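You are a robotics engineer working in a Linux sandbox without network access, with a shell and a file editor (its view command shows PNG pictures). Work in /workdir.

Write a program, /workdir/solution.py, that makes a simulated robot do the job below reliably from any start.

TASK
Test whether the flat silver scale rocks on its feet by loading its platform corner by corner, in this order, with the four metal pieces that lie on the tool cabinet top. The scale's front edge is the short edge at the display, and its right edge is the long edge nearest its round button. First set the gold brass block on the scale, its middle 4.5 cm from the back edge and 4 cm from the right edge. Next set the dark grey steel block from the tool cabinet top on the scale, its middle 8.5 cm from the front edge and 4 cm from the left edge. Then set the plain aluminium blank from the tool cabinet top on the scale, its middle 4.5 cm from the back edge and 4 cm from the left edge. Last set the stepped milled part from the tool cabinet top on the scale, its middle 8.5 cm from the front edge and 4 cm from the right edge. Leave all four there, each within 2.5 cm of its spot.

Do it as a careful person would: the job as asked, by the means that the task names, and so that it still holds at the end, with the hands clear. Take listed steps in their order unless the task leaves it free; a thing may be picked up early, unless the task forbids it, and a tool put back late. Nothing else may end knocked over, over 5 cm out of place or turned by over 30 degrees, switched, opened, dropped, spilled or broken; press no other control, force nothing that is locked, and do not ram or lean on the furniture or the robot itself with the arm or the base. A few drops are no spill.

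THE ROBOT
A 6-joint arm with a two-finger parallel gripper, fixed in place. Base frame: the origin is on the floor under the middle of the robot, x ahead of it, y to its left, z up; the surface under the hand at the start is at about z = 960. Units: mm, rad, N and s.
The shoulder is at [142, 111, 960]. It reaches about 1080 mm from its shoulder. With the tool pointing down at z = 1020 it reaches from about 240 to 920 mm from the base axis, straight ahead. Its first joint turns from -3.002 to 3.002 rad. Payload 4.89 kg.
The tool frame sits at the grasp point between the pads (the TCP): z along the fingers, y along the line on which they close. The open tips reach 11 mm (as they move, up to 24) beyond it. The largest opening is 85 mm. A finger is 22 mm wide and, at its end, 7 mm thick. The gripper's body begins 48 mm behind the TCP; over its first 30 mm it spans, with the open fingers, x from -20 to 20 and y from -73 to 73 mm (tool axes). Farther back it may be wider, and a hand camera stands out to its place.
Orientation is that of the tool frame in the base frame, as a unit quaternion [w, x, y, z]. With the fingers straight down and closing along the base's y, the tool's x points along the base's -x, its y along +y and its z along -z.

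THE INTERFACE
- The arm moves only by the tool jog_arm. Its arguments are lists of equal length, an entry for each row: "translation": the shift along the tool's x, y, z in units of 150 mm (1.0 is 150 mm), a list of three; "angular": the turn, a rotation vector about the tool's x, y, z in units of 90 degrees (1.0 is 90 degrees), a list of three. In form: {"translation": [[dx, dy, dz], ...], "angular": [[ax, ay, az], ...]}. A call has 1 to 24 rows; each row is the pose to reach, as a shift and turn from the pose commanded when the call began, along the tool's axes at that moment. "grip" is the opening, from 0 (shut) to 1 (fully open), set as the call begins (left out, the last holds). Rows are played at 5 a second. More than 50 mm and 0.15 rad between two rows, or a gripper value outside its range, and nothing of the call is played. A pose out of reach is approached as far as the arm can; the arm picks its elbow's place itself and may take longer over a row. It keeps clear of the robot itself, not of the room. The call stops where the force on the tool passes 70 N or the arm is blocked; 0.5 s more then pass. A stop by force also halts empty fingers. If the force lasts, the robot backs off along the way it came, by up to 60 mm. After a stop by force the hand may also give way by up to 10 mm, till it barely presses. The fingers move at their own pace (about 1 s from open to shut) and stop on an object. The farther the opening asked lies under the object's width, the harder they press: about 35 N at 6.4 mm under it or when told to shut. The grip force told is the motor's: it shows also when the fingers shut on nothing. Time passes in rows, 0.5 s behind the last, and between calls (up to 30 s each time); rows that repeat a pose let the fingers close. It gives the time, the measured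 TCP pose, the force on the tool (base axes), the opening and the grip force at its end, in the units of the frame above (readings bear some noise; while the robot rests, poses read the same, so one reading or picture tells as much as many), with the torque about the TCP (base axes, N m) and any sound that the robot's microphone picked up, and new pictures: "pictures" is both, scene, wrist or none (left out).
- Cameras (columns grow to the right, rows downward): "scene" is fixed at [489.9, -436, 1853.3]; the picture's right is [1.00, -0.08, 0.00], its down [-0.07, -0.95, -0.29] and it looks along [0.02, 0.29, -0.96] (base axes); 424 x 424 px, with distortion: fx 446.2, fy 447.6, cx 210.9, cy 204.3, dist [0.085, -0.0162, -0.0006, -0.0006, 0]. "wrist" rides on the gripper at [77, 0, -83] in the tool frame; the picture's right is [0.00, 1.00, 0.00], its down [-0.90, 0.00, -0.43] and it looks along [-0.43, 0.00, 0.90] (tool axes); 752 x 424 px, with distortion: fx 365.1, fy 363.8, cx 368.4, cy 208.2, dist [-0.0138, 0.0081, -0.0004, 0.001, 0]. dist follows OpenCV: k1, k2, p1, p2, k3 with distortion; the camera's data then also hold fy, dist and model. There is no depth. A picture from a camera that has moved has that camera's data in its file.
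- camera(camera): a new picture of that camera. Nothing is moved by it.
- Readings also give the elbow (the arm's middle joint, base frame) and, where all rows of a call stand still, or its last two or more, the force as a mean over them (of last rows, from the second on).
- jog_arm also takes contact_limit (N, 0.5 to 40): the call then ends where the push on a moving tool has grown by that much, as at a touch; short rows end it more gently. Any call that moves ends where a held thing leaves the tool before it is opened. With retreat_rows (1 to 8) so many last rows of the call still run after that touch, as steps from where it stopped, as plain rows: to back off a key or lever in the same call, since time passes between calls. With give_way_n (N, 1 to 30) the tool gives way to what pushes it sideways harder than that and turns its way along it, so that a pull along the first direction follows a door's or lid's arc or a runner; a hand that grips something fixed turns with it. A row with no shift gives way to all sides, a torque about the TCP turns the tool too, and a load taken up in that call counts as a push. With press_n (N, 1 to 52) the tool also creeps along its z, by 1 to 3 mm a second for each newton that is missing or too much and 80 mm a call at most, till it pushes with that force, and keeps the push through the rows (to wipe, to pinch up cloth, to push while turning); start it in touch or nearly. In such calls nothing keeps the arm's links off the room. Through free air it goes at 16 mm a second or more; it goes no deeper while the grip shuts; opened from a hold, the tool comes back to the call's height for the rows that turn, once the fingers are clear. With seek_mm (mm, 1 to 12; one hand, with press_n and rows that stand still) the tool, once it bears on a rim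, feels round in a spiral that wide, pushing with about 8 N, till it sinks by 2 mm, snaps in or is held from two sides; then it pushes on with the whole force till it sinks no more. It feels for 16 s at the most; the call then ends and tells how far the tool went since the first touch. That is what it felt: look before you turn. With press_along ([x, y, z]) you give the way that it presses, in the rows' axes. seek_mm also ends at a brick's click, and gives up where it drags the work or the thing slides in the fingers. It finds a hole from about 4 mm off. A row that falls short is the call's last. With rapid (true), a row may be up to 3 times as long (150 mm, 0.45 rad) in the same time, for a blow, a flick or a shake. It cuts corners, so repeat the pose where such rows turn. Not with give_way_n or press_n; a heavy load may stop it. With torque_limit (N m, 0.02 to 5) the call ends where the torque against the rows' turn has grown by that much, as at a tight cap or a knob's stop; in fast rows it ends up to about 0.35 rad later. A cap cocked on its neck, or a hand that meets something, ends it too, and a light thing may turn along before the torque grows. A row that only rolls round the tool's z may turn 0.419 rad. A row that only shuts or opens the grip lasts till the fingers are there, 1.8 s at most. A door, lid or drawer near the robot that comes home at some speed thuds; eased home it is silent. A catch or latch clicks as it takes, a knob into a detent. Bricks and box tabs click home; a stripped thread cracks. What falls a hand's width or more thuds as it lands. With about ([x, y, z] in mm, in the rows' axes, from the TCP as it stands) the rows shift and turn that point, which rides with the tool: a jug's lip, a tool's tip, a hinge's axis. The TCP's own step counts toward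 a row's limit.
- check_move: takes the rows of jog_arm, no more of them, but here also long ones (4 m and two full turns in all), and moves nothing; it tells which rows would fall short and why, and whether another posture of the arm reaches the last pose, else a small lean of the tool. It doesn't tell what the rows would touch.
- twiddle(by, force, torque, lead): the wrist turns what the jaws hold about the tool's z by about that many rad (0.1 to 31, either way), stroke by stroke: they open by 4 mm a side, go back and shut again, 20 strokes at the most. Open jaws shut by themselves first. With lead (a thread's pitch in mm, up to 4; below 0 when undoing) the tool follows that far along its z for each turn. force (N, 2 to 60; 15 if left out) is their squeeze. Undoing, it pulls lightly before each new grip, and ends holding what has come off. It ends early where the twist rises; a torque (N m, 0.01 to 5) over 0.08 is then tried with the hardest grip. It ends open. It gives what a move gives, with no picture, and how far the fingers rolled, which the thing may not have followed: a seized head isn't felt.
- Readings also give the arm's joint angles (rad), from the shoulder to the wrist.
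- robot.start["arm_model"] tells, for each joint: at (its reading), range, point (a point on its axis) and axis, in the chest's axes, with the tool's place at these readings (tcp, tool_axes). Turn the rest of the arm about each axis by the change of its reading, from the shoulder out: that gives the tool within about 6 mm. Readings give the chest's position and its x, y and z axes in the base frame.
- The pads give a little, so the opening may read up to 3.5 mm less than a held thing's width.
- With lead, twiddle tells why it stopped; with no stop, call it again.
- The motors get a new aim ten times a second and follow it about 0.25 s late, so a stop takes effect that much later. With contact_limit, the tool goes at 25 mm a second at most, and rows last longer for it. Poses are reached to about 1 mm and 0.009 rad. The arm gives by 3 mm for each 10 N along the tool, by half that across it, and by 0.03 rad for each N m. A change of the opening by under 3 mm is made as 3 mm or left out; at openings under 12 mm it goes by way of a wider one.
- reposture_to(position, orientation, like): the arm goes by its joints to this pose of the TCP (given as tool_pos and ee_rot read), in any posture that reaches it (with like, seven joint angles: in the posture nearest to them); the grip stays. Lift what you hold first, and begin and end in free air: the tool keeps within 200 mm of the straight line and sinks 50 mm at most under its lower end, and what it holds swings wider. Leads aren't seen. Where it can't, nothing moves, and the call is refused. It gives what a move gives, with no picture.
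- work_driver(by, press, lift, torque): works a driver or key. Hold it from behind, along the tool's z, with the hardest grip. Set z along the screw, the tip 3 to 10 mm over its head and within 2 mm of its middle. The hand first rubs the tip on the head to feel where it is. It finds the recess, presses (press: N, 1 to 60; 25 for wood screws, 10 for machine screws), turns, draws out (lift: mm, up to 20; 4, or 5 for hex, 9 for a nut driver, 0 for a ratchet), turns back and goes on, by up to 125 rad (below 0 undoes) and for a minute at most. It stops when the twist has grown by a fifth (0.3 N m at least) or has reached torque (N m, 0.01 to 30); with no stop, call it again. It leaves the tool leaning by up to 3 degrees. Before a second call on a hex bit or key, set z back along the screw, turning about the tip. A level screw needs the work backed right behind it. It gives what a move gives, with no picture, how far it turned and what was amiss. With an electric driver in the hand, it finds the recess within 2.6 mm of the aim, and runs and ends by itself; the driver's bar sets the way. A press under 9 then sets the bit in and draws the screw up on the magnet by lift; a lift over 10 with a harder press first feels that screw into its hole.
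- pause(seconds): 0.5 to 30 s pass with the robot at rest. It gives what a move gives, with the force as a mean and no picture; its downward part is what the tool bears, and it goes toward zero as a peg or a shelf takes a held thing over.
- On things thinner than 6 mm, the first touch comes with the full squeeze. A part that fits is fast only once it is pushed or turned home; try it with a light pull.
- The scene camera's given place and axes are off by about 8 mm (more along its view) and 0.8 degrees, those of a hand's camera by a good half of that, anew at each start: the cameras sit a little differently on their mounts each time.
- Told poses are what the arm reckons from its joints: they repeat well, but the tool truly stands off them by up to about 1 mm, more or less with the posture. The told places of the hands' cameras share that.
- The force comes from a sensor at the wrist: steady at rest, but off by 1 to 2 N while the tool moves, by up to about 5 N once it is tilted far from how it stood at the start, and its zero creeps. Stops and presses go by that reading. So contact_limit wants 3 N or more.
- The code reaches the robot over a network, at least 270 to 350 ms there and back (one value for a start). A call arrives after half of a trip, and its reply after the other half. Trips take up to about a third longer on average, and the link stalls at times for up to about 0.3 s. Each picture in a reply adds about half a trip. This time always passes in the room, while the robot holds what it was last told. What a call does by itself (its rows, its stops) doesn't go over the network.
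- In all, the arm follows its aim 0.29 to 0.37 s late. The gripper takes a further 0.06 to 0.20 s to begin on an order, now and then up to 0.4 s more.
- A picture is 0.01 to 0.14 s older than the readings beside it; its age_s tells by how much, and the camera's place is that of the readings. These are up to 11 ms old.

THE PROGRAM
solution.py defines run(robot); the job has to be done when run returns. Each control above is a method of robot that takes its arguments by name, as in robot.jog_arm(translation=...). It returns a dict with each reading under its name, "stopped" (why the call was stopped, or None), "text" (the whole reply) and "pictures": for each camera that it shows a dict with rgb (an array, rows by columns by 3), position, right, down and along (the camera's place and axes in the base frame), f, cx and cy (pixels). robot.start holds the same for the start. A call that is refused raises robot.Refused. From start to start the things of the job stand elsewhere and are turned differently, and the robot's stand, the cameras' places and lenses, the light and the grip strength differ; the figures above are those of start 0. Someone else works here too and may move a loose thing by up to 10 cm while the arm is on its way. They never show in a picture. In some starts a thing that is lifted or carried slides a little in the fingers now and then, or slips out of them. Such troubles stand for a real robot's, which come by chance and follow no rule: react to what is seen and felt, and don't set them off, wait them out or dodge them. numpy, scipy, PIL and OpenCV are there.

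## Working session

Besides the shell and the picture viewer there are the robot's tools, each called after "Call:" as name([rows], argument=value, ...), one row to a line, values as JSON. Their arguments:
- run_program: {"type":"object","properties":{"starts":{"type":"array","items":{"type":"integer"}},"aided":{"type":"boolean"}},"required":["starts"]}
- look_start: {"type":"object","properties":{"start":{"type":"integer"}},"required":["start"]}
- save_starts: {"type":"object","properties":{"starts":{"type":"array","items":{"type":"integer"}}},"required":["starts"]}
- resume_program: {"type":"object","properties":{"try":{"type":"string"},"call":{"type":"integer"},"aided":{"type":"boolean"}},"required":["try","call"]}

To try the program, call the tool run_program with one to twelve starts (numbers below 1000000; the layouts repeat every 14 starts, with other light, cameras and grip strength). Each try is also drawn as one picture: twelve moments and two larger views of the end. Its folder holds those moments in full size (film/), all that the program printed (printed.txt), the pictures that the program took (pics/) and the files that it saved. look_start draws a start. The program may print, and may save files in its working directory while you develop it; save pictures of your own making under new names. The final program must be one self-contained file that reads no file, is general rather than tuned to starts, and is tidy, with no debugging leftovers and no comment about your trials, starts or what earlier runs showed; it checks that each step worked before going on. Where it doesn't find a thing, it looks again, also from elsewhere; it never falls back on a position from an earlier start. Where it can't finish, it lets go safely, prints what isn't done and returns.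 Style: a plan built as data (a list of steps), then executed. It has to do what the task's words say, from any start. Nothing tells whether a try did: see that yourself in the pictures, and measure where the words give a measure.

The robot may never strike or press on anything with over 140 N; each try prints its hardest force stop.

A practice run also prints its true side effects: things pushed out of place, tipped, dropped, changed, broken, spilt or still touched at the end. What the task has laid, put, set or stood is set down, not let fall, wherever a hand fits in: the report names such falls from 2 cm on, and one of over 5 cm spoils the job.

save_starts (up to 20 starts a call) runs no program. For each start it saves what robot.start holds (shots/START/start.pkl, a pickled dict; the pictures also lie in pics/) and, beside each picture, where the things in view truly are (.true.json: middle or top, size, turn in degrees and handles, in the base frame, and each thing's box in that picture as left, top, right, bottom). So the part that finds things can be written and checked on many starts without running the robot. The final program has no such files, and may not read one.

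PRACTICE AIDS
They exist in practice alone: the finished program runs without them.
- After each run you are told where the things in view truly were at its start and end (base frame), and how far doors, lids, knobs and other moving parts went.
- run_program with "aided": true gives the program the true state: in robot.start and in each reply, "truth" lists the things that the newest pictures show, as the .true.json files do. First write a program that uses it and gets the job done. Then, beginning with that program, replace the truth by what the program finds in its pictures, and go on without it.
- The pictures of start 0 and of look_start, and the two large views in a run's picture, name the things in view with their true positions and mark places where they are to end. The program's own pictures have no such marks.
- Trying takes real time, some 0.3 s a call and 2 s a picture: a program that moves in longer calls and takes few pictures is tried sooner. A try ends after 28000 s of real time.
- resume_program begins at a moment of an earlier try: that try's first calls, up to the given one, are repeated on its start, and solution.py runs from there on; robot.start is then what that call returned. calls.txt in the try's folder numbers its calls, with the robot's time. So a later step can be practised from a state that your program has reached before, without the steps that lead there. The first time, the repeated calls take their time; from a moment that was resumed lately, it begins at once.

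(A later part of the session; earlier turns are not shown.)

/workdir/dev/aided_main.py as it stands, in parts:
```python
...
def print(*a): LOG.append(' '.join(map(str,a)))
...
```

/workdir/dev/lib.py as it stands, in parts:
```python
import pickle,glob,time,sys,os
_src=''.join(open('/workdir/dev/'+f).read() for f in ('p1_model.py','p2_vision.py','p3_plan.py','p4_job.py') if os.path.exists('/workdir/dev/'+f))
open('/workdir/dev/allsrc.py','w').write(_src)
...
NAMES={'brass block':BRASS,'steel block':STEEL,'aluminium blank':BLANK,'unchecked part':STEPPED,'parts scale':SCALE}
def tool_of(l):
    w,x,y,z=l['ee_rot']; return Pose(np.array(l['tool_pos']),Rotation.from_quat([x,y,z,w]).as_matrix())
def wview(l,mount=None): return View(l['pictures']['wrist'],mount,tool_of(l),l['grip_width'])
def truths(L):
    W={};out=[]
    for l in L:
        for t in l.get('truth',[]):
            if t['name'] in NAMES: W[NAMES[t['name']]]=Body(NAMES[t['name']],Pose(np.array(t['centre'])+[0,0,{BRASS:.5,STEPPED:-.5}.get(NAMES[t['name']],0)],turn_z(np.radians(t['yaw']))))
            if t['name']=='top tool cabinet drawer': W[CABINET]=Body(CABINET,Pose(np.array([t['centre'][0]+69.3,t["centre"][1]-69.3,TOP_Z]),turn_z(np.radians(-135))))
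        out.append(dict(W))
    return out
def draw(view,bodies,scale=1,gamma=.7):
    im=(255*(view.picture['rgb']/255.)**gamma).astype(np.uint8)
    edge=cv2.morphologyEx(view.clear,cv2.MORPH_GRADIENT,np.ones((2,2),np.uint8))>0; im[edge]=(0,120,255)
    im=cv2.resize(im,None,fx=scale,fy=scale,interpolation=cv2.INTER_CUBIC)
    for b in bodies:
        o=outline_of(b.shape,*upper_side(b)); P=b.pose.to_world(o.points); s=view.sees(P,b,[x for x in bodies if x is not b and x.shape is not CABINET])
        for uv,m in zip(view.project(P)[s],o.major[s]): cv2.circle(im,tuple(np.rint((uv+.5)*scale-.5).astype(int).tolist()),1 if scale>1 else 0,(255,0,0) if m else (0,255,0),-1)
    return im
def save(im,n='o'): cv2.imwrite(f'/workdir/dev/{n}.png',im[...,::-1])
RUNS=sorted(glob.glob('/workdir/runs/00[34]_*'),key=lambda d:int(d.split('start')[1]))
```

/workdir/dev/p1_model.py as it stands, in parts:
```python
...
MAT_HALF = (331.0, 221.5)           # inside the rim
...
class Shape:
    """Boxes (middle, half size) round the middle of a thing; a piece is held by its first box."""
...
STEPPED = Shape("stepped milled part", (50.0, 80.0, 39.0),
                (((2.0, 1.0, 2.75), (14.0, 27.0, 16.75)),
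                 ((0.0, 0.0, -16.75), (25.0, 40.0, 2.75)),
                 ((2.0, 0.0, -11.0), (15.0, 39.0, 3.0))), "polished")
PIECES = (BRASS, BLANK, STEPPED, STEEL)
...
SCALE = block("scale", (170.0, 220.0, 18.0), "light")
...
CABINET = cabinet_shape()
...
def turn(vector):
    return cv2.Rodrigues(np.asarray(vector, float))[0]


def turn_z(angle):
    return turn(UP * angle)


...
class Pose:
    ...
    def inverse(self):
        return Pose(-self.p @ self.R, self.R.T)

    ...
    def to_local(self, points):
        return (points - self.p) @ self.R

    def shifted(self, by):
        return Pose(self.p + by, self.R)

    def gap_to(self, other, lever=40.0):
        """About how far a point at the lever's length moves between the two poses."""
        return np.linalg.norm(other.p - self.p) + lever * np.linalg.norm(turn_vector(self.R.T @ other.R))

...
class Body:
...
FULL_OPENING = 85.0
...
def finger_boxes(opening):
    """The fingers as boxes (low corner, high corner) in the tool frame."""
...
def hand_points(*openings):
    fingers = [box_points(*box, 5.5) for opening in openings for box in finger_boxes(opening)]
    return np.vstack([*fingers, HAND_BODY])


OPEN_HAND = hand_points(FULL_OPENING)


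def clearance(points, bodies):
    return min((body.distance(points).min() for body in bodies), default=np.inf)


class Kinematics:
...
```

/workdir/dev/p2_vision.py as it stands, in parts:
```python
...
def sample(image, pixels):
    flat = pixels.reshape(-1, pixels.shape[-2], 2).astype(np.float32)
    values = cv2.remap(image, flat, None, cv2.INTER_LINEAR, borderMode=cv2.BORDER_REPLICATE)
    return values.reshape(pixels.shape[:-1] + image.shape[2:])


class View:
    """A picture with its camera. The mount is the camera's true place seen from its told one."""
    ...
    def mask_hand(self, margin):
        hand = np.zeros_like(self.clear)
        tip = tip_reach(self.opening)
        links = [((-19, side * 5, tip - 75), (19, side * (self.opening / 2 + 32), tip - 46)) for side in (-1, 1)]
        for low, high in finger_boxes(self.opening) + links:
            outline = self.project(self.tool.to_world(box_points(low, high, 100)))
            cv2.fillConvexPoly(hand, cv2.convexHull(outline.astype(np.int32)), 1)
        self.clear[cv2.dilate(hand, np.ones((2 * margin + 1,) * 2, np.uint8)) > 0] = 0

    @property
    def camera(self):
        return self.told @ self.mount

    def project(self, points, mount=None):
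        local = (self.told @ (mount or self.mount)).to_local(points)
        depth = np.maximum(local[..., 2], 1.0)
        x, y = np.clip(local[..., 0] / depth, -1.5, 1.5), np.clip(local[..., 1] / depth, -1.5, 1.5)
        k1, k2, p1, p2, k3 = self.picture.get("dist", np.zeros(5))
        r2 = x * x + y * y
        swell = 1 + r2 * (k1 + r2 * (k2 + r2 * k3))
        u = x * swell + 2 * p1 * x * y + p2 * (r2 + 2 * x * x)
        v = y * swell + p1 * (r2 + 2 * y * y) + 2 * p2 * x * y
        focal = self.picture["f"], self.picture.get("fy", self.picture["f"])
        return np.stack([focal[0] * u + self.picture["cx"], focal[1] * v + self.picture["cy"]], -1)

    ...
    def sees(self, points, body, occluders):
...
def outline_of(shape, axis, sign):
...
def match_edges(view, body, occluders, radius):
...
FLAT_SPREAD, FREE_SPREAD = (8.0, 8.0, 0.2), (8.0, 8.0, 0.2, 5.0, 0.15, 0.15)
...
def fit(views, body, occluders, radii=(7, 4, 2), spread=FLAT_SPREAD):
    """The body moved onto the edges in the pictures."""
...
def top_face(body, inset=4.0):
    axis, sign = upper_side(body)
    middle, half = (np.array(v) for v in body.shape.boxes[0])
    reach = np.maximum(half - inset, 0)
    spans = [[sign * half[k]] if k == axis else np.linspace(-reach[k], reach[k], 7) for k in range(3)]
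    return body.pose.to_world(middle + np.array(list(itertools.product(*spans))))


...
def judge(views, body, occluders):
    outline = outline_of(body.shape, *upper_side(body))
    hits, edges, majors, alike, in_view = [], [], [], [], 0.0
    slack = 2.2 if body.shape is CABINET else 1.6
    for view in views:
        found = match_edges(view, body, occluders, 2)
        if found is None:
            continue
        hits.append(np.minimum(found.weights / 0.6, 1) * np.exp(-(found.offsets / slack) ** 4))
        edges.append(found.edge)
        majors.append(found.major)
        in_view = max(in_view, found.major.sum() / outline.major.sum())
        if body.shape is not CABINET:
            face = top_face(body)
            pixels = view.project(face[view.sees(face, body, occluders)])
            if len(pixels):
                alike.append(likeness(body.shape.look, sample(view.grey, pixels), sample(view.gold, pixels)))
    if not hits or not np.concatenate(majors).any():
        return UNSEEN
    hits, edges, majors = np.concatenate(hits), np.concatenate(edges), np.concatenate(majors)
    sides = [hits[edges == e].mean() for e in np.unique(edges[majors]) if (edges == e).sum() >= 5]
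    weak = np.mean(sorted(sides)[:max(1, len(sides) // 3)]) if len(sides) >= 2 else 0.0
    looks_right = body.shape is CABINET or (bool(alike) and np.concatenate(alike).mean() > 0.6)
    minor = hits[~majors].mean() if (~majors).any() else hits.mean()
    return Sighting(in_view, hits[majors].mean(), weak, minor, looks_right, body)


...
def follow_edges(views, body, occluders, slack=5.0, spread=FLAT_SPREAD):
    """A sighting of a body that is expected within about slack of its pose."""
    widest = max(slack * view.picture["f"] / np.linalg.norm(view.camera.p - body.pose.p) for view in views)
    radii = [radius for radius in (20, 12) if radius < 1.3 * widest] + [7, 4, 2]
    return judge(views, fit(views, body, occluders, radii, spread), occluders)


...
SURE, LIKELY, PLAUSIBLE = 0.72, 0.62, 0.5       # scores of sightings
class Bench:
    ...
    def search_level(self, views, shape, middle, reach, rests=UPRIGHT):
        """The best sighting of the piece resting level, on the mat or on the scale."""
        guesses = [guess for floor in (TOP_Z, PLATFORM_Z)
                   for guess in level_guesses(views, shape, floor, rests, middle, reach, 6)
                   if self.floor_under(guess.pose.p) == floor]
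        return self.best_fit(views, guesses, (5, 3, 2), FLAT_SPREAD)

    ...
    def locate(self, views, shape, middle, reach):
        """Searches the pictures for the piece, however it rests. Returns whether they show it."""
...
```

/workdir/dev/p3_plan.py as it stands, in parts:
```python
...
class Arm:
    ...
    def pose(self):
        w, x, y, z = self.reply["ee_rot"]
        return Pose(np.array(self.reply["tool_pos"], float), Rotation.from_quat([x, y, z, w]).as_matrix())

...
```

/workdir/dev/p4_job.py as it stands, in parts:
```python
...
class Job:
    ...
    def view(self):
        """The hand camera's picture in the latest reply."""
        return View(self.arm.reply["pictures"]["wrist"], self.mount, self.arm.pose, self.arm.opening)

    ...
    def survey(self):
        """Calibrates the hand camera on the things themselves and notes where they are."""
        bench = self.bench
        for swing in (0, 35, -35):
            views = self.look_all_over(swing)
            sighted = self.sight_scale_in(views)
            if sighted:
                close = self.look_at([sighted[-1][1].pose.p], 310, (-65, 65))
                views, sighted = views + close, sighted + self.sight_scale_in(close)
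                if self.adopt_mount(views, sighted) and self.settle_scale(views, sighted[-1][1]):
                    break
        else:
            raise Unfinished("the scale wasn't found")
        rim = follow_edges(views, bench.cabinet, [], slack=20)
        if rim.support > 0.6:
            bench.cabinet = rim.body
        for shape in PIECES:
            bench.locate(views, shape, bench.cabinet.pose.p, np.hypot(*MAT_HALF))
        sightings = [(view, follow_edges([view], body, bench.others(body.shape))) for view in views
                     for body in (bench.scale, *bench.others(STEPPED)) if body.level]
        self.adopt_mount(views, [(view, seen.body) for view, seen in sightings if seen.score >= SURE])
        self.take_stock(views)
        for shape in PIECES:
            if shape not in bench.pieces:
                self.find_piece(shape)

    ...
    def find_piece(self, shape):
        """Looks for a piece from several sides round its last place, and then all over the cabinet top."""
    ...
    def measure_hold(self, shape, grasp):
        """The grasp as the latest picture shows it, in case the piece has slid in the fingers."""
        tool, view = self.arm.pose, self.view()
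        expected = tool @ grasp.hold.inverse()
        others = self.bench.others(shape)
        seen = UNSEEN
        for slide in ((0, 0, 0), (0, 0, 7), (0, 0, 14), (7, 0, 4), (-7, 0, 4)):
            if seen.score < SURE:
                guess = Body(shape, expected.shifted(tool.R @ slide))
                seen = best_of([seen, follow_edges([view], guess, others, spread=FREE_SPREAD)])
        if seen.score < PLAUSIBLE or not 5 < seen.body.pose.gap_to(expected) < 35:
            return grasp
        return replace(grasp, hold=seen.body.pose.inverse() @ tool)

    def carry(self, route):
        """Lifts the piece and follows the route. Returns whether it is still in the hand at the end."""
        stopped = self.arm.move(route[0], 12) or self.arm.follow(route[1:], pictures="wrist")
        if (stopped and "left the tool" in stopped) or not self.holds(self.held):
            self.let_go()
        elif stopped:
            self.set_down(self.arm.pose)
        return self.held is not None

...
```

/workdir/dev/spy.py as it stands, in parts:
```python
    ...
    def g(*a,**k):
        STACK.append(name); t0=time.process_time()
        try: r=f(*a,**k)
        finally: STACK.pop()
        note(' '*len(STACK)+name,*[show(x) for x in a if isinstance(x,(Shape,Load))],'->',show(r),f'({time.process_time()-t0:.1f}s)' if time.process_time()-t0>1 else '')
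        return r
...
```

```bash
cd /workdir; cut -c1-170 runs/005_start0/log.txt | sed -n 1,105p
```

```text
#0  start t 0.0 [531.3, -179.8, 1184.5] F [0.0, 0.0, 0.0] w 85.1  
sight_cabinet -> <0.83 v0.82 s0.89 w0.69 tool [649.9, -228.7, 952.3] y44 t1> (1.1s)
#1  jog_arm t 3.8 [473.0, -261.3, 1235.3] F [0.2, 0.0, -0.6] w 85.1  
#2  jog_arm t 7.0 [690.3, -52.8, 1233.8] F [-0.3, -0.5, 0.0] w 85.1  
#3  jog_arm t 9.3 [766.9, -135.7, 1227.7] F [-1.0, 0.5, 1.0] w 85.1  
#4  jog_arm t 12.5 [583.9, -376.2, 1235.8] F [0.0, 0.0, -0.3] w 85.1  
sight_scale -> <1.00 v0.87 s1.00 w1.00 scale[579.9, -294.0, 970.9] y45 t0> 
sight_scale -> <1.00 v0.73 s1.00 w1.00 scale[580.9, -294.0, 972.1] y45 t0> 
sight_scale -> <0.00 v0.00 s0.00 w0.00 LOOK None> 
sight_scale -> <1.00 v0.61 s1.00 w1.00 scale[579.8, -294.9, 971.4] y45 t1> 
#5  jog_arm t 17.3 [581.5, -292.0, 1176.9] F [-0.4, -0.8, 0.6] w 85.1  
#6  jog_arm t 22.8 [576.7, -295.6, 1176.6] F [-0.4, 0.5, 0.4] w 85.1  
sight_scale -> <1.00 v0.92 s1.00 w1.00 scale[583.8, -295.3, 971.2] y45 t0> 
sight_scale -> <1.00 v0.90 s1.00 w1.00 scale[577.8, -297.4, 971.4] y45 t0> 
 calibrate -> [P[-2.1, 1.5, 3.2],0.16] 
adopt_mount -> True 
 fe <1.00 v1.00 s1.00 w0.99 scale[581.3, -297.7, 969.0] y45 t0>
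settle_scale -> True 
fe <0.53 v0.40 s0.86 w0.16 tool [648.4, -223.8, 960.0] y-135 t0>
 search_level brass -> <0.84 v1.00 s0.91 w0.73 brass[747.9, -184.6, 972.5] y171 t0> (4.7s)
locate brass -> True (4.7s)
 search_level alumi -> <0.93 v1.00 s0.97 w0.95 alumi[853.8, -52.8, 980.0] y45 t0> (3.5s)
locate alumi -> True (3.5s)
 search_level stepp -> <0.63 v0.93 s0.82 w0.25 stepp[740.8, -21.5, 979.5] y45 t0> (7.0s)
 search_level stepp -> <0.35 v0.97 s0.40 w0.15 stepp[741.3, -18.3, 985.0] y-132 t90> (5.4s)
 search_leaning stepp -> <0.14 v0.76 s0.23 w0.00 stepp[350.2, -209.5, 999.4] y-98 t31> (13.7s)
locate stepp -> True (26.1s)
 search_level steel -> <0.94 v1.00 s0.97 w0.95 steel[680.1, -85.2, 970.0] y45 t0> (3.4s)
locate steel -> True (3.4s)
 calibrate -> [P[-1.8, 1.9, 3.4],0.37] 
adopt_mount -> True 
 fe <0.99 v1.00 s0.99 w0.99 scale[581.3, -297.8, 969.0] y45 t0>
confirm_scale -> True 
follow brass -> <0.87 v1.00 s0.92 w0.80 brass[747.6, -184.6, 972.5] y171 t0> 
follow alumi -> <0.93 v1.00 s0.97 w0.96 alumi[853.7, -52.8, 980.0] y45 t0> 
follow stepp -> <0.60 v0.93 s0.80 w0.21 stepp[740.6, -21.6, 979.5] y45 t0> 
search_level stepp -> <0.60 v0.93 s0.80 w0.21 stepp[740.6, -21.6, 979.5] y45 t0> (2.6s)
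follow steel -> <0.94 v1.00 s0.96 w0.96 steel[679.9, -85.4, 970.0] y45 t0> 
  choose_grasp -> G(w50 o72 st180 c1 [0.0, 0.0, 11.9] lean0) (1.4s)
#7 attempt/aim jog_arm t 57.7 [747.3, -184.6, 1078.2] F [-0.4, -0.5, 0.2] w 85.1  
   fe <0.65 v0.30 s0.92 w0.92 scale[581.8, -299.6, 969.0] y46 t0>
  confirm_scale -> True 
  follow brass -> <0.86 v1.00 s0.91 w0.74 brass[748.1, -185.1, 972.5] y170 t0> 
  follow alumi -> <0.00 v0.00 s0.00 w0.00 LOOK None> 
  follow stepp -> <0.00 v0.00 s0.00 w0.00 LOOK None> 
  follow steel -> <0.85 v0.50 s1.00 w1.00 steel[679.9, -86.3, 970.0] y45 t0> 
 aim brass -> G(w50 o72 st180 c1 [0.0, 0.0, 11.9] lean0) (1.6s)
#8 attempt/grip jog_arm t 60.2 [748.2, -185.7, 1026.9] F [-0.6, 0.0, 1.2] w 72.3  
   follow brass -> <0.96 v1.00 s0.97 w0.95 brass[747.9, -185.2, 972.5] y171 t0> 
  still_there brass -> True 
#9 attempt/grip jog_arm t 63.2 [748.2, -185.1, 984.6] F [-0.8, -0.1, 1.0] w 72.3  
   follow brass -> <0.96 v0.67 s0.99 w0.99 brass[747.9, -185.2, 972.5] y171 t0> 
  still_there brass -> True 
#10 attempt/grip jog_arm t 66.0 [748.0, -185.0, 984.4] F [0.0, -1.6, 0.3] w 49.9  
 grip brass -> True 
#11 attempt/carry jog_arm t 68.1 [748.2, -184.8, 1024.8] F [-0.3, 0.1, -6.5] w 49.9  
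#12 attempt/carry jog_arm t 72.1 [567.2, -220.1, 1024.2] F [-0.4, -0.1, -6.1] w 49.9  
 carry -> True 
  fe <0.48 v0.30 s0.96 w0.00 brass[568.8, -220.7, 1011.5] y-135 t1>
  fe <0.23 v0.33 s0.39 w0.00 brass[568.3, -219.7, 1012.5] y-136 t11>
  fe <0.24 v0.38 s0.47 w0.00 brass[567.0, -220.9, 1002.7] y-137 t5>
  fe <0.58 v0.39 s0.84 w0.74 brass[562.8, -215.6, 1014.6] y-137 t11>
  fe <0.65 v0.30 s0.96 w1.00 brass[571.2, -229.3, 1003.9] y-136 t6>
 measure_hold brass -> G(w50 o72 st180 c1 [-2.6, -7.4, 21.2] lean6) 
  fe <0.71 v0.37 s0.97 w0.77 scale[582.4, -298.4, 969.0] y45 t0>
 confirm_scale -> True 
#13 attempt/carry jog_arm t 74.2 [563.5, -212.7, 1025.1] F [-0.5, -0.5, -6.2] w 49.9  
 carry -> True 
#14 attempt/set_down pause t 75.6 [563.9, -213.0, 1024.9] F [0.0, -0.3, -5.7] w 49.9  
#15 attempt/set_down jog_arm t 79.0 [563.5, -212.7, 1005.8] F [0.3, 0.1, -5.5] w 49.9 STOP stopped in row 13: the force on the tool changed by as much as was ask 
#16 attempt/set_down jog_arm t 80.6 [563.6, -212.8, 1005.8] F [-0.3, 0.6, -0.4] w 49.9  
#17 attempt/set_down jog_arm t 82.8 [563.5, -212.6, 1005.8] F [-0.2, 0.0, 0.4] w 62.4  
#18 attempt/set_down jog_arm t 85.2 [568.1, -224.2, 1117.4] F [0.2, -0.3, -1.1] w 62.7  
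 set_down -> None 
  fe <1.00 v0.67 s1.00 w1.00 scale[581.7, -298.0, 969.0] y45 t0>
 confirm_scale -> True 
 follow brass -> <0.47 v1.00 s0.68 w0.00 brass[568.2, -215.9, 990.5] y-135 t0> 
 search_level brass -> <0.98 v1.00 s1.00 w0.99 brass[565.2, -212.9, 990.5] y45 t0> 
 follow alumi -> <0.00 v0.00 s0.00 w0.00 LOOK None> 
 follow stepp -> <0.00 v0.26 s0.95 w0.65 LOOK stepp[740.9, -22.3, 979.5] y45 t0> 
 follow steel -> <0.99 v1.00 s1.00 w0.99 steel[680.2, -85.9, 970.0] y45 t0> 
attempt brass -> True (3.5s)
miss_of brass -> 7.67 
  choose_grasp -> G(w50 o72 st0 c5 [0.0, 0.0, 14.4] lean0) 
#19 attempt/aim jog_arm t 89.3 [680.8, -85.2, 1079.9] F [-0.6, -0.3, 0.4] w 85.1  
   fe <0.61 v0.21 s1.00 w1.00 scale[582.3, -298.0, 969.0] y45 t0>
  confirm_scale -> True 
  follow brass -> <0.93 v0.58 s1.00 w1.00 brass[565.8, -212.4, 990.5] y45 t0> 
  follow alumi -> <0.67 v0.30 s1.00 w1.00 alumi[853.6, -53.0, 980.0] y45 t0> 
  follow stepp -> <0.92 v0.76 s0.98 w0.87 stepp[741.3, -21.9, 979.5] y45 t0> 
  follow steel -> <0.96 v1.00 s0.98 w0.96 steel[680.5, -85.6, 970.0] y45 t0> 
 aim steel -> G(w50 o72 st0 c5 [0.0, 0.0, 14.4] lean0) (1.1s)
#20 attempt/grip jog_arm t 92.0 [679.5, -86.6, 1026.3] F [-0.5, 0.0, 0.5] w 72.3  
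   follow steel -> <0.96 v1.00 s0.99 w0.96 steel[680.7, -85.9, 970.0] y45 t0> 
  still_there steel -> True 
#21 attempt/grip jog_arm t 95.0 [680.8, -86.2, 984.2] F [-0.1, -0.6, 0.6] w 72.3  
   follow steel -> <0.97 v0.69 s0.99 w0.98 steel[680.8, -86.0, 970.0] y45 t0> 
  still_there steel -> True 
#22 attempt/grip jog_arm t 97.8 [681.2, -85.7, 984.5] F [0.8, 0.1, 0.2] w 49.9  
 grip steel -> True 
#23 attempt/carry jog_arm t 99.9 [680.6, -85.3, 1024.5] F [-0.1, 0.0, -4.8] w 49.9  
#24 attempt/carry jog_arm t 104.1 [565.9, -347.4, 1025.2] F [-0.5, -0.4, -5.2] w 49.9  
 carry -> True 
  fe <0.00 v0.35 s0.90 w0.84 LOOK steel[566.7, -347.9, 1010.0] y44 t1>
  fe <0.46 v0.35 s0.65 w0.53 steel[565.5, -345.9, 1015.4] y45 t12>
```

```bash
cd /workdir/dev; cat >> lib.py <<'E'
BYNAME={s.name:s for s in (*PIECES,SCALE,CABINET)}
def belief(l): return {BYNAME[n]:Body(BYNAME[n],Pose(*v)) for n,v in l['belief'].items()}
def lview(l): return wview(l,Pose(*l['mount']))
def load(d): return pickle.load(open('/workdir/runs/'+d+'/log.pkl','rb'))
def grid(ims,n): 
    ims=ims+[ims[0]*0]*(-len(ims)%n); return np.vstack([np.hstack(ims[i:i+n]) for i in range(0,len(ims),n)])
E
cat > t15.py <<'E'
from lib import *
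L=load('005_start0');TT=truths(L);ims=[]
for i,l in enumerate(L):
    if l['tag']=='attempt/carry' and 'wrist' in l.get('pictures',{}):
        sh=min(PIECES,key=lambda s:np.linalg.norm(TT[i][s].pose.p-tool_of(l).p))
        ims.append(draw(lview(l),[TT[i][sh],TT[i][SCALE]]))
save(grid(ims,2))
E
python t15.py
```

```text
(no output)
```

View /workdir/dev/o.png

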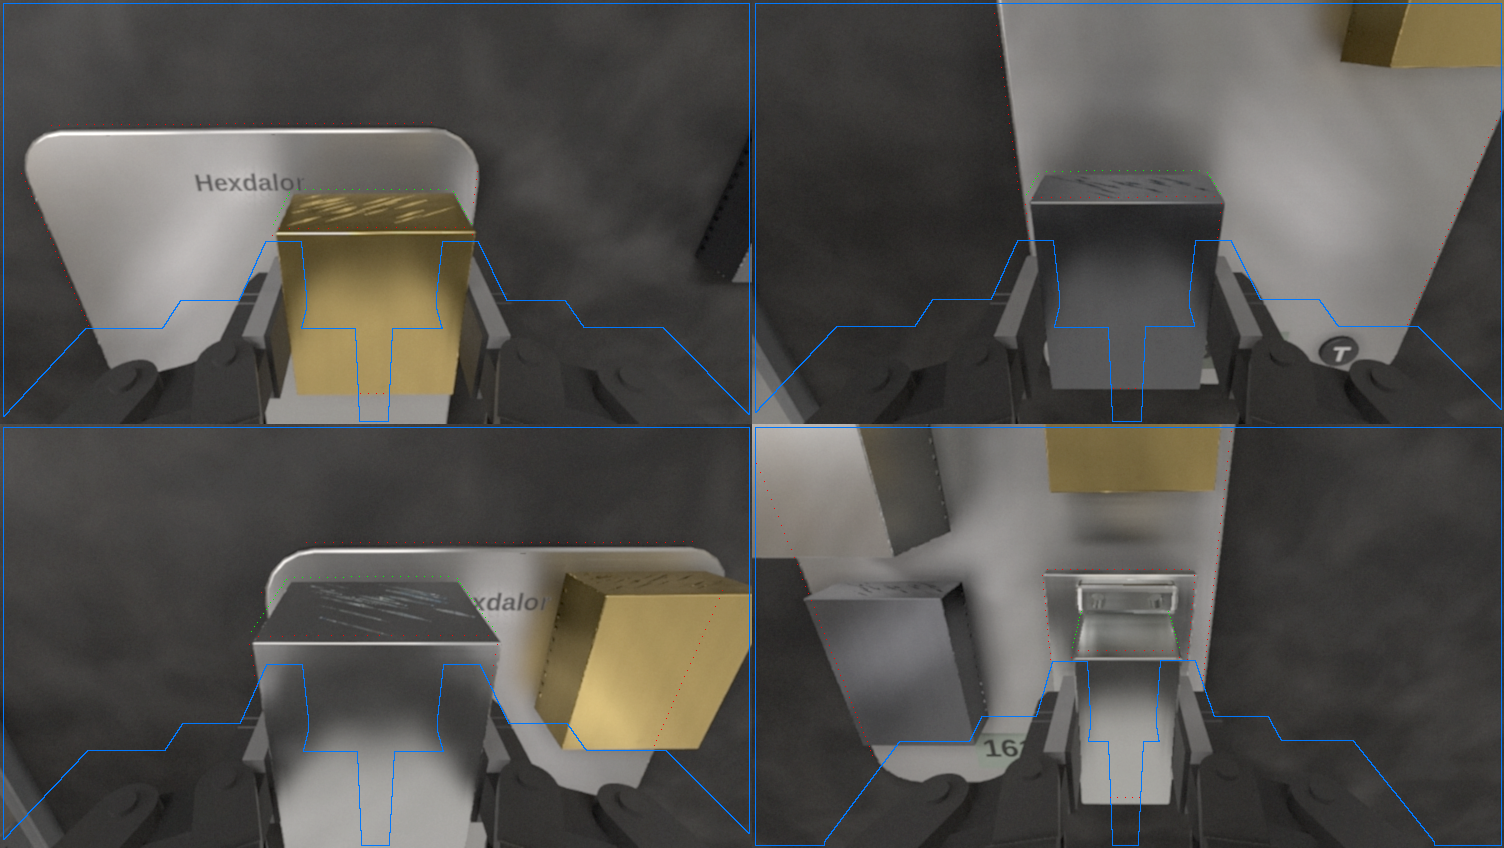

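```bash
cd /workdir/dev; cat > t16.py <<'E'
from lib import *
import collections
M=pickle.load(open('mounts.pkl','rb'));E=collections.defaultdict(list);G=collections.defaultdict(list)
for d in RUNS:
    L=pickle.load(open(d+'/log.pkl','rb'));TT=truths(L);mount=Pose(*M[d]);g=collections.defaultdict(list)
    for i,l in enumerate(L):
        if 'wrist' not in l.get('pictures',{}) or l['tag'] in('start','held lift','held carry','held close'): continue
        v=wview(l,mount);T=TT[max(i,4)];fresh={NAMES.get(t['name']) for t in l['truth']}
        for sh in (SCALE,*PIECES):
            if sh not in fresh: continue
            occ=[T[k] for k in PIECES if k is not sh]
            b=fit([v],T[sh],occ);j=judge([v],b,occ)
            if j.in_view<.6: continue
            face=top_face(b);px=v.project(face[v.sees(face,b,occ)])
            if len(px)>10: g[sh.name].append((np.median(sample(v.grey,px)),np.median(sample(v.gold,px))))
            if sh is STEPPED:
                m=match_edges(v,b,occ,2);h=np.minimum(m.weights/.6,1)*np.exp(-(m.offsets/1.6)**4)
                for e in np.unique(m.edge):
                    if (m.edge==e).sum()>=5:
                        k=m.edge==e; P=m.points[k].mean(0); facing=(b.pose.to_local(v.camera.p)-P)[:2]@(np.where(abs(P[:2])>10,np.sign(P[:2]),0))>0
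                        if m.major[k].any(): E[tuple(np.round(outline_of(sh,2,1).points[outline_of(sh,2,1).edge==e].mean(0)).tolist()),bool(facing)].append((h[k].mean(),m.weights[k].mean()))
    print(d[-7:],*[f"{n[:5]} {np.min(a,0)[0]:.0f}-{np.max(a,0)[0]:.0f} g{np.min(a,0)[1]:.2f}/{np.max(a,0)[1]:.2f}" for n,a in sorted(g.items())])
for k in sorted(E): a=np.array(E[k]);print(k,len(a),np.percentile(a[:,0],[5,25,50]).round(2).tolist(),a[:,1].mean().round(2))
E
python t16.py
```

```text
_start0 alumi 117-180 g0.01/0.02 brass 82-128 g0.23/0.23 scale 106-136 g0.01/0.02 steel 52-84 g-0.01/0.01 stepp 129-161 g0.01/0.02
_start1 alumi 86-145 g0.00/0.02 brass 57-116 g0.22/0.24 scale 86-99 g0.01/0.02 steel 43-59 g-0.01/-0.00 stepp 101-125 g0.01/0.02
_start2 alumi 95-158 g-0.00/0.01 brass 69-132 g0.22/0.23 scale 96-120 g0.01/0.01 steel 46-87 g-0.02/0.00 stepp 96-141 g0.00/0.01
_start3 alumi 88-155 g-0.01/-0.00 brass 63-113 g0.21/0.21 scale 93-124 g-0.00/-0.00 steel 45-79 g-0.03/-0.01 stepp 105-128 g-0.01/0.00
_start4 alumi 94-154 g-0.00/0.01 brass 64-114 g0.22/0.23 scale 95-110 g0.00/0.01 steel 46-76 g-0.02/-0.00 stepp 103-139 g0.00/0.01
_start5 alumi 108-168 g0.01/0.02 brass 71-116 g0.23/0.24 scale 98-116 g0.02/0.02 steel 43-77 g-0.00/0.01 stepp 118-148 g0.02/0.03
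_start6 alumi 101-158 g0.01/0.02 brass 73-126 g0.22/0.23 scale 98-115 g0.01/0.02 steel 42-74 g-0.01/0.02 stepp 93-150 g0.01/0.02
_start7 alumi 98-158 g0.01/0.01 brass 61-123 g0.22/0.24 scale 95-118 g0.01/0.02 steel 41-76 g-0.01/0.01 stepp 107-173 g0.01/0.02
_start8 alumi 109-155 g-0.02/-0.01 brass 77-124 g0.20/0.21 scale 99-124 g-0.01/-0.01 steel 45-85 g-0.03/-0.01 stepp 114-158 g-0.02/-0.01
_start9 alumi 109-173 g-0.00/0.00 brass 70-142 g0.21/0.23 scale 106-165 g0.00/0.01 steel 46-80 g-0.02/-0.01 stepp 118-156 g-0.00/0.01
start10 alumi 89-148 g0.00/0.01 brass 70-116 g0.22/0.23 scale 95-115 g0.01/0.01 steel 37-84 g-0.01/0.01 stepp 98-177 g0.00/0.01
start11 alumi 83-146 g0.01/0.02 brass 56-117 g0.22/0.23 scale 85-108 g0.01/0.02 steel 40-81 g-0.01/0.02 stepp 102-125 g0.01/0.02
start12 alumi 110-195 g-0.01/-0.00 brass 76-130 g0.20/0.22 scale 111-128 g-0.01/-0.00 steel 48-92 g-0.03/-0.01 stepp 122-157 g-0.01/0.00
start13 alumi 100-127 g-0.01/-0.01 brass 70-104 g0.20/0.23 scale 94-124 g-0.01/-0.01 steel 50-75 g-0.03/-0.01 stepp 107-142 g-0.01/-0.00
((-25.0, 0.0, -14.0), False) 83 [0.85, 0.94, 0.97] 0.93
((-25.0, 0.0, -14.0), True) 52 [0.96, 0.99, 1.0] 0.97
((-12.0, 1.0, 20.0), False) 72 [0.46, 0.72, 0.83] 0.8
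((-12.0, 1.0, 20.0), True) 63 [0.66, 0.78, 0.96] 0.91
((-0.0, -40.0, -14.0), False) 113 [0.59, 0.79, 0.9] 0.86
((-0.0, -40.0, -14.0), True) 11 [0.78, 0.87, 0.9] 0.97
((-0.0, 40.0, -14.0), False) 9 [0.7, 0.97, 0.99] 0.97
((-0.0, 40.0, -14.0), True) 126 [0.67, 0.97, 0.99] 0.95
((2.0, -26.0, 20.0), False) 125 [0.56, 0.94, 0.99] 0.94
((2.0, 28.0, 20.0), False) 6 [0.99, 0.99, 1.0] 0.96
((2.0, 28.0, 20.0), True) 128 [0.68, 0.91, 0.99] 0.91
((16.0, 1.0, 20.0), False) 107 [0.74, 0.86, 0.95] 0.88
((16.0, 1.0, 20.0), True) 24 [0.75, 0.83, 0.96] 0.9
((25.0, 0.0, -14.0), False) 110 [0.6, 0.93, 0.98] 0.92
((25.0, 0.0, -14.0), True) 22 [0.8, 0.88, 1.0] 0.86
```

```bash
cd /workdir/dev; python - <<'E'
s=open('p2_vision.py').read()
s=s.replace('''        links = [((-19, side * 5, tip - 75), (19, side * (self.opening / 2 + 32), tip - 46)) for side in (-1, 1)]
''','''        inner = self.opening / 2
        links = [((-19, side * (inner - 1), tip - 70), (19, side * (inner + 32), tip - 46)) for side in (-1, 1)]
        links += [((-19, side * 12, tip - 75), (19, side * inner, tip - 60)) for side in (-1, 1)]
''')
open('p2_vision.py','w').write(s)
E
cat > t15.py <<'E'
from lib import *
L=load('005_start1');ims=[];seen=set()
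for i,l in enumerate(L):
    if 'wrist' in l.get('pictures',{}) and 'mount' in l and round(l['grip_width']/8) not in seen:
        seen.add(round(l['grip_width']/8));v=lview(l);ims.append(draw(v,[],gamma=.5)[200:])
save(grid(ims[:6],2))
E
python t15.py
```

```text
(no output)
```

View /workdir/dev/o.png

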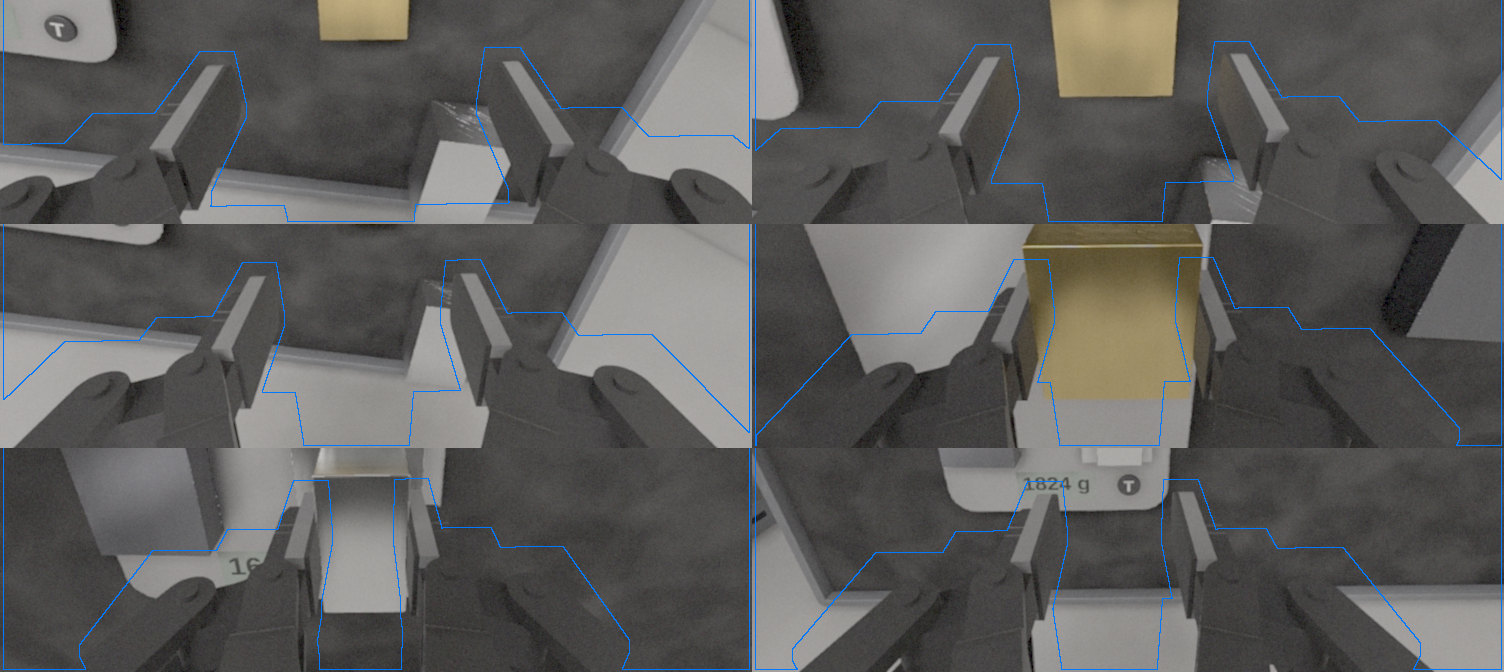

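```bash
cd /workdir/dev; python - <<'E'
s=open('p2_vision.py').read()
s=s.replace('''        links += [((-19, side * 12, tip - 75), (19, side * inner, tip - 60)) for side in (-1, 1)]
''','')
open('p2_vision.py','w').write(s)
E
cat > t15.py <<'E'
from lib import *
L=load('005_start0');B=belief(L[7]);mount=Pose(*L[7]['mount']);ims=[]
V=[wview(L[i],mount) for i in range(1,7)];occ=[B[k] for k in PIECES if k is not STEPPED]
for flip in (0,np.pi):
    b=fit(V,Body(STEPPED,Pose(B[STEPPED].pose.p,B[STEPPED].pose.R@turn_z(flip))),occ);j=judge(V,b,occ);print(flip,j.score,j.support,j.weak_side)
    for v in V:
        m=match_edges(v,b,occ,2)
        if m is None: continue
        h=np.minimum(m.weights/.6,1)*np.exp(-(m.offsets/1.6)**4)
        print([(int(e),int((m.edge==e).sum()),round(float(h[m.edge==e].mean()),2)) for e in np.unique(m.edge[m.major])])
        if flip==0:
            u=v.project(b.pose.p).astype(int).clip(60,[752-60,424-60])*3;ims.append(draw(v,[b],3)[u[1]-180:u[1]+180,u[0]-180:u[0]+180])
save(grid(ims,4))
E
python t15.py
```

```text
0 0.6046624940772001 0.7963033641125176 0.21453175330503568
[(6, 1, 0.0), (12, 8, 0.81), (13, 7, 1.0), (14, 32, 1.0), (15, 1, 0.0)]
[(1, 11, 0.0), (3, 11, 0.99), (6, 22, 0.45), (7, 22, 0.44), (12, 8, 0.85), (13, 20, 0.98), (14, 32, 0.96), (15, 32, 0.99)]
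3.141592653589793 0.5163886463092332 0.7344946140550694 0.06044430398048402
[(3, 2, 0.15), (7, 5, 0.37), (12, 7, 1.0), (13, 7, 0.58), (15, 32, 1.0)]
[(1, 11, 0.25), (3, 11, 0.12), (6, 22, 0.0), (7, 22, 0.84), (12, 20, 1.0), (13, 7, 0.56), (14, 32, 0.99), (15, 32, 0.97)]
```

View /workdir/dev/o.png

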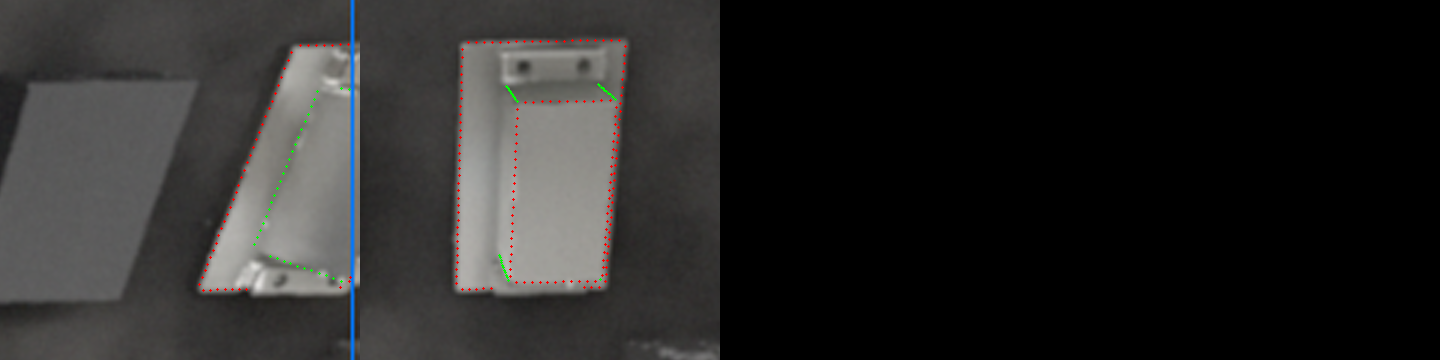

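```bash
cd /workdir/dev; python - <<'E'
s=open('p2_vision.py').read()
s=s.replace('''    weak = np.mean(sorted(sides)[:max(1, len(sides) // 3)]) if len(sides) >= 2 else 0.0
''','''    spare = len(sides) // 5
    weak = np.mean(sorted(sides)[spare:2 * spare + 1]) if len(sides) >= 2 else 0.0
''')
s=s.replace('''    @property
    def score(self):
        return (self.looks_right * min(1.0, 0.4 + self.in_view)
                * (0.62 * self.support + 0.28 * self.weak_side + 0.1 * self.minor_support))
''','''    @property
    def edge_score(self):
        return min(1.0, 0.4 + self.in_view) * (0.62 * self.support + 0.28 * self.weak_side + 0.1 * self.minor_support)

    @property
    def score(self):
        return self.looks_right * self.edge_score
''')
open('p2_vision.py','w').write(s)
E
cat > t17.py <<'E'
from lib import *
M=pickle.load(open('mounts.pkl','rb'));out=[];rng=np.random.default_rng(0)
def measure(view,tool,expected,shape,others):
    S=[]
    for slide in ((0,0,0),(0,0,7),(0,0,14),(7,0,4),(-7,0,4)):
        S.append(follow_edges([view],Body(shape,expected.shifted(tool.R@slide)),others,spread=FREE_SPREAD))
    return max(S,key=lambda s:s.edge_score),S[0]
for d in RUNS:
    L=pickle.load(open(d+'/log.pkl','rb'));TT=truths(L);mount=Pose(*M[d])
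    for i,l in enumerate(L):
        if l['tag']=='held carry' and 'wrist' in l.get('pictures',{}) and not l['stopped']:
            j=max(k for k in range(i) if L[k]['tag']=='held close');tj=tool_of(L[j]);tool=tool_of(l)
            sh=min(PIECES,key=lambda s:np.linalg.norm(TT[j][s].pose.p-tj.p));exp=tool@tj.inverse()@TT[j][sh].pose
            v=View(l['pictures']['wrist'],mount);occ=[]
            tr=TT[i][sh].pose;tilt=[t['tilt'] for t in l['truth'] if NAMES.get(t['name']) is sh]
            s,s0=measure(v,tool,exp,sh,occ)
            off=Pose(exp.p+tool.R@[rng.uniform(-6,6),0,-rng.uniform(3,12)],turn(tool.R[:,1]*rng.uniform(-.12,.12))@exp.R)
            s2,_=measure(v,tool,off,sh,occ)
            f=lambda s:(round(float(s.edge_score),2),round(float(np.linalg.norm(s.body.pose.p-tr.p)),1),round(float(np.degrees(np.arccos(s.body.pose.R[2,2]))),1))
            out.append((sh.name[:5],d[-6:],i,'slid',round(float(np.linalg.norm(tr.p-exp.p)),1),tilt,f(s0),f(s),f(s2),round(float(s.body.pose.gap_to(exp)),1)))
print(len(out))
for o in sorted(out):
    if o[4]>2.5 or max(o[7][1],o[8][1])>2.5 or o[7][0]<.75 or o[-1]>4: print(*o)
E
python t17.py
```

```text
56
alumi start1 36 slid 11.4 [5] (0.15, 10.0, 5.8) (0.76, 1.0, 5.1) (0.43, 8.6, 6.5) 15.6
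alumi start7 67 slid 0.6 [0] (0.95, 1.2, 0.2) (0.95, 1.2, 0.2) (0.78, 4.9, 6.1) 1.3
alumi tart10 47 slid 1.2 [0] (0.87, 1.9, 0.3) (0.87, 1.9, 0.3) (0.47, 2.9, 3.5) 1.5
brass start8 11 slid 0.7 [0] (0.96, 1.1, 0.5) (0.96, 1.1, 0.5) (0.45, 4.5, 6.4) 2.0
steel start0 21 slid 0.9 [0] (0.75, 2.6, 0.2) (0.75, 2.6, 0.2) (0.62, 4.6, 0.7) 2.2
steel start5 28 slid 0.9 [0] (0.74, 2.4, 0.7) (0.74, 2.4, 0.7) (0.74, 2.4, 0.7) 2.0
steel start9 41 slid 0.4 [1] (0.76, 1.6, 1.1) (0.77, 1.7, 0.9) (0.59, 2.6, 3.3) 1.9
steel tart11 26 slid 0.4 [1] (0.72, 2.0, 0.7) (0.72, 2.0, 0.7) (0.72, 2.0, 0.7) 2.3
stepp start0 44 slid 0.8 [0] (0.57, 1.1, 0.8) (0.58, 4.0, 1.3) (0.51, 1.9, 5.1) 5.7
stepp start1 47 slid 0.5 [1] (0.52, 0.7, 0.3) (0.61, 4.6, 2.2) (0.66, 2.4, 0.7) 6.6
stepp start2 48 slid 1.1 [0] (0.6, 1.1, 0.6) (0.6, 1.1, 0.6) (0.57, 1.1, 0.9) 1.7
stepp start3 48 slid 0.5 [0] (0.56, 1.2, 0.7) (0.56, 1.2, 0.7) (0.7, 3.4, 1.0) 1.5
stepp start4 49 slid 0.4 [0] (0.59, 1.0, 1.0) (0.59, 1.0, 1.0) (0.56, 3.6, 3.1) 1.6
stepp start5 51 slid 5.6 [0] (0.49, 4.4, 0.5) (0.6, 2.4, 0.9) (0.52, 5.2, 0.2) 5.7
stepp start6 64 slid 1.2 [0] (0.6, 0.8, 1.1) (0.66, 3.3, 0.9) (0.58, 0.8, 1.5) 4.8
stepp start7 87 slid 0.6 [0] (0.63, 1.4, 0.3) (0.63, 1.4, 0.3) (0.63, 1.4, 0.3) 1.6
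stepp start8 48 slid 0.7 [0] (0.69, 2.2, 1.1) (0.69, 2.2, 1.1) (0.66, 0.5, 1.2) 2.3
stepp start9 64 slid 0.8 [0] (0.58, 0.9, 0.9) (0.58, 0.9, 0.9) (0.66, 2.7, 2.5) 0.8
stepp tart10 67 slid 0.8 [0] (0.64, 1.9, 0.7) (0.64, 1.9, 0.7) (0.67, 3.6, 0.7) 1.9
stepp tart11 66 slid 0.8 [0] (0.5, 0.8, 1.6) (0.56, 0.5, 4.6) (0.66, 1.9, 1.1) 4.7
stepp tart12 49 slid 0.9 [0] (0.68, 1.4, 0.4) (0.68, 1.4, 0.4) (0.66, 1.3, 0.3) 2.2
stepp tart13 48 slid 0.6 [0] (0.51, 1.1, 2.0) (0.63, 4.2, 2.3) (0.63, 4.4, 3.4) 5.9
```

```bash
cd /workdir/dev; python - <<'E'
s=open('p1_model.py').read()
s=s.replace('''OPEN_HAND = hand_points(FULL_OPENING)
''','''OPEN_HAND = hand_points(FULL_OPENING)


def fingers_at(tool, opening):
    boxes = tuple((np.add(a, b) / 2, np.abs(np.subtract(a, b)) / 2) for a, b in finger_boxes(opening))
    return Body(Shape("fingers", (28.0, opening + 40, 58.0), boxes, "dark"), tool)
''')
open('p1_model.py','w').write(s)
s=open('p4_job.py').read()
a=s.index('        tool, view = self.arm.pose, self.view()\n');b=s.index('    def carry(')
s=s[:a]+'''        tool, view = self.arm.pose, View(self.arm.reply["pictures"]["wrist"], self.mount)
        expected = tool @ grasp.hold.inverse()
        fingers = [fingers_at(tool, grasp.width)]
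        unslid, *slid = (follow_edges([view], Body(shape, expected.shifted(tool.R @ slide)), fingers, spread=FREE_SPREAD)
                         for slide in ((0, 0, 0), (0, 0, 7), (0, 0, 14), (0, 0, 21), (7, 0, 5), (-7, 0, 5)))
        seen = max(slid, key=lambda sighting: sighting.edge_score)
        if seen.edge_score < unslid.edge_score + 0.1:
            seen = unslid
        if seen.edge_score < LIKELY or not 4 < seen.body.pose.gap_to(expected) < 35:
            return grasp
        return replace(grasp, hold=seen.body.pose.inverse() @ tool)

'''+s[b:]
s=s.replace('''        for shape in PIECES:
            bench.locate(views, shape, bench.cabinet.pose.p, np.hypot(*MAT_HALF))
''','''        unsure = []
        for shape in PIECES:
            seen = bench.search_level(views, shape, bench.cabinet.pose.p, np.hypot(*MAT_HALF))
            if seen.score >= PLAUSIBLE:
                bench.pieces[shape] = seen.body
            if seen.score < SURE:
                unsure.append(shape)
''')
s=s.replace('''        for shape in PIECES:
            if shape not in bench.pieces:
                self.find_piece(shape)
''','''        for shape in unsure:
            self.find_piece(shape)
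''')
open('p4_job.py','w').write(s)
s=open('t17.py').read()
s=s.replace("occ=[]","occ=[fingers_at(tool,l['grip_width'])]")
open('t17.py','w').write(s)
E
python t17.py
```

```text
56
alumi start0 33 slid 0.4 [0] (0.73, 1.8, 0.5) (0.73, 1.8, 0.5) (0.73, 1.8, 0.5) 2.0
alumi start1 36 slid 11.4 [5] (0.31, 9.0, 7.3) (0.44, 1.3, 4.5) (0.37, 8.4, 6.4) 14.9
alumi start3 36 slid 0.2 [0] (0.61, 1.3, 0.6) (0.72, 1.5, 0.1) (0.61, 1.3, 0.6) 1.8
alumi start6 36 slid 1.1 [0] (0.71, 1.4, 0.2) (0.73, 1.7, 0.8) (0.73, 1.7, 0.8) 3.1
alumi tart11 47 slid 0.5 [0] (0.71, 1.2, 0.9) (0.71, 1.2, 0.9) (0.71, 1.2, 1.0) 1.7
alumi tart13 36 slid 0.9 [1] (0.73, 1.4, 0.2) (0.73, 1.4, 0.2) (0.74, 1.8, 1.4) 1.5
brass start8 11 slid 0.7 [0] (0.99, 1.1, 0.5) (0.99, 1.4, 1.0) (0.43, 5.7, 6.0) 2.6
steel start0 21 slid 0.9 [0] (0.87, 2.6, 0.2) (0.87, 2.6, 0.2) (0.75, 4.6, 0.7) 2.2
stepp start0 44 slid 0.8 [0] (0.72, 1.1, 0.9) (0.72, 1.1, 0.9) (0.71, 3.1, 2.1) 2.2
stepp start1 47 slid 0.5 [1] (0.64, 1.6, 0.9) (0.72, 1.9, 1.0) (0.7, 2.3, 0.7) 2.8
stepp start2 48 slid 1.1 [0] (0.73, 1.2, 1.3) (0.73, 1.2, 1.3) (0.73, 1.2, 1.3) 2.2
stepp start3 48 slid 0.5 [0] (0.69, 1.2, 1.1) (0.69, 1.2, 1.1) (0.76, 3.4, 0.9) 1.8
stepp start5 51 slid 5.6 [0] (0.51, 4.1, 0.9) (0.78, 2.4, 1.0) (0.5, 7.3, 8.0) 5.6
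stepp start6 64 slid 1.2 [0] (0.72, 0.8, 1.3) (0.77, 3.2, 0.9) (0.75, 0.8, 1.4) 4.8
stepp start9 64 slid 0.8 [0] (0.72, 0.6, 1.4) (0.72, 0.6, 1.4) (0.78, 2.5, 2.5) 2.0
stepp tart10 67 slid 0.8 [0] (0.7, 1.8, 0.6) (0.7, 1.8, 0.6) (0.76, 3.9, 0.8) 1.9
stepp tart11 66 slid 0.8 [0] (0.57, 1.0, 1.7) (0.64, 0.5, 4.7) (0.78, 1.9, 1.1) 4.6
stepp tart12 49 slid 0.9 [0] (0.74, 1.7, 0.4) (0.74, 1.7, 0.4) (0.73, 1.7, 0.4) 1.7
stepp tart13 48 slid 0.6 [0] (0.59, 1.0, 1.4) (0.64, 3.3, 1.4) (0.72, 2.8, 1.0) 4.5
```

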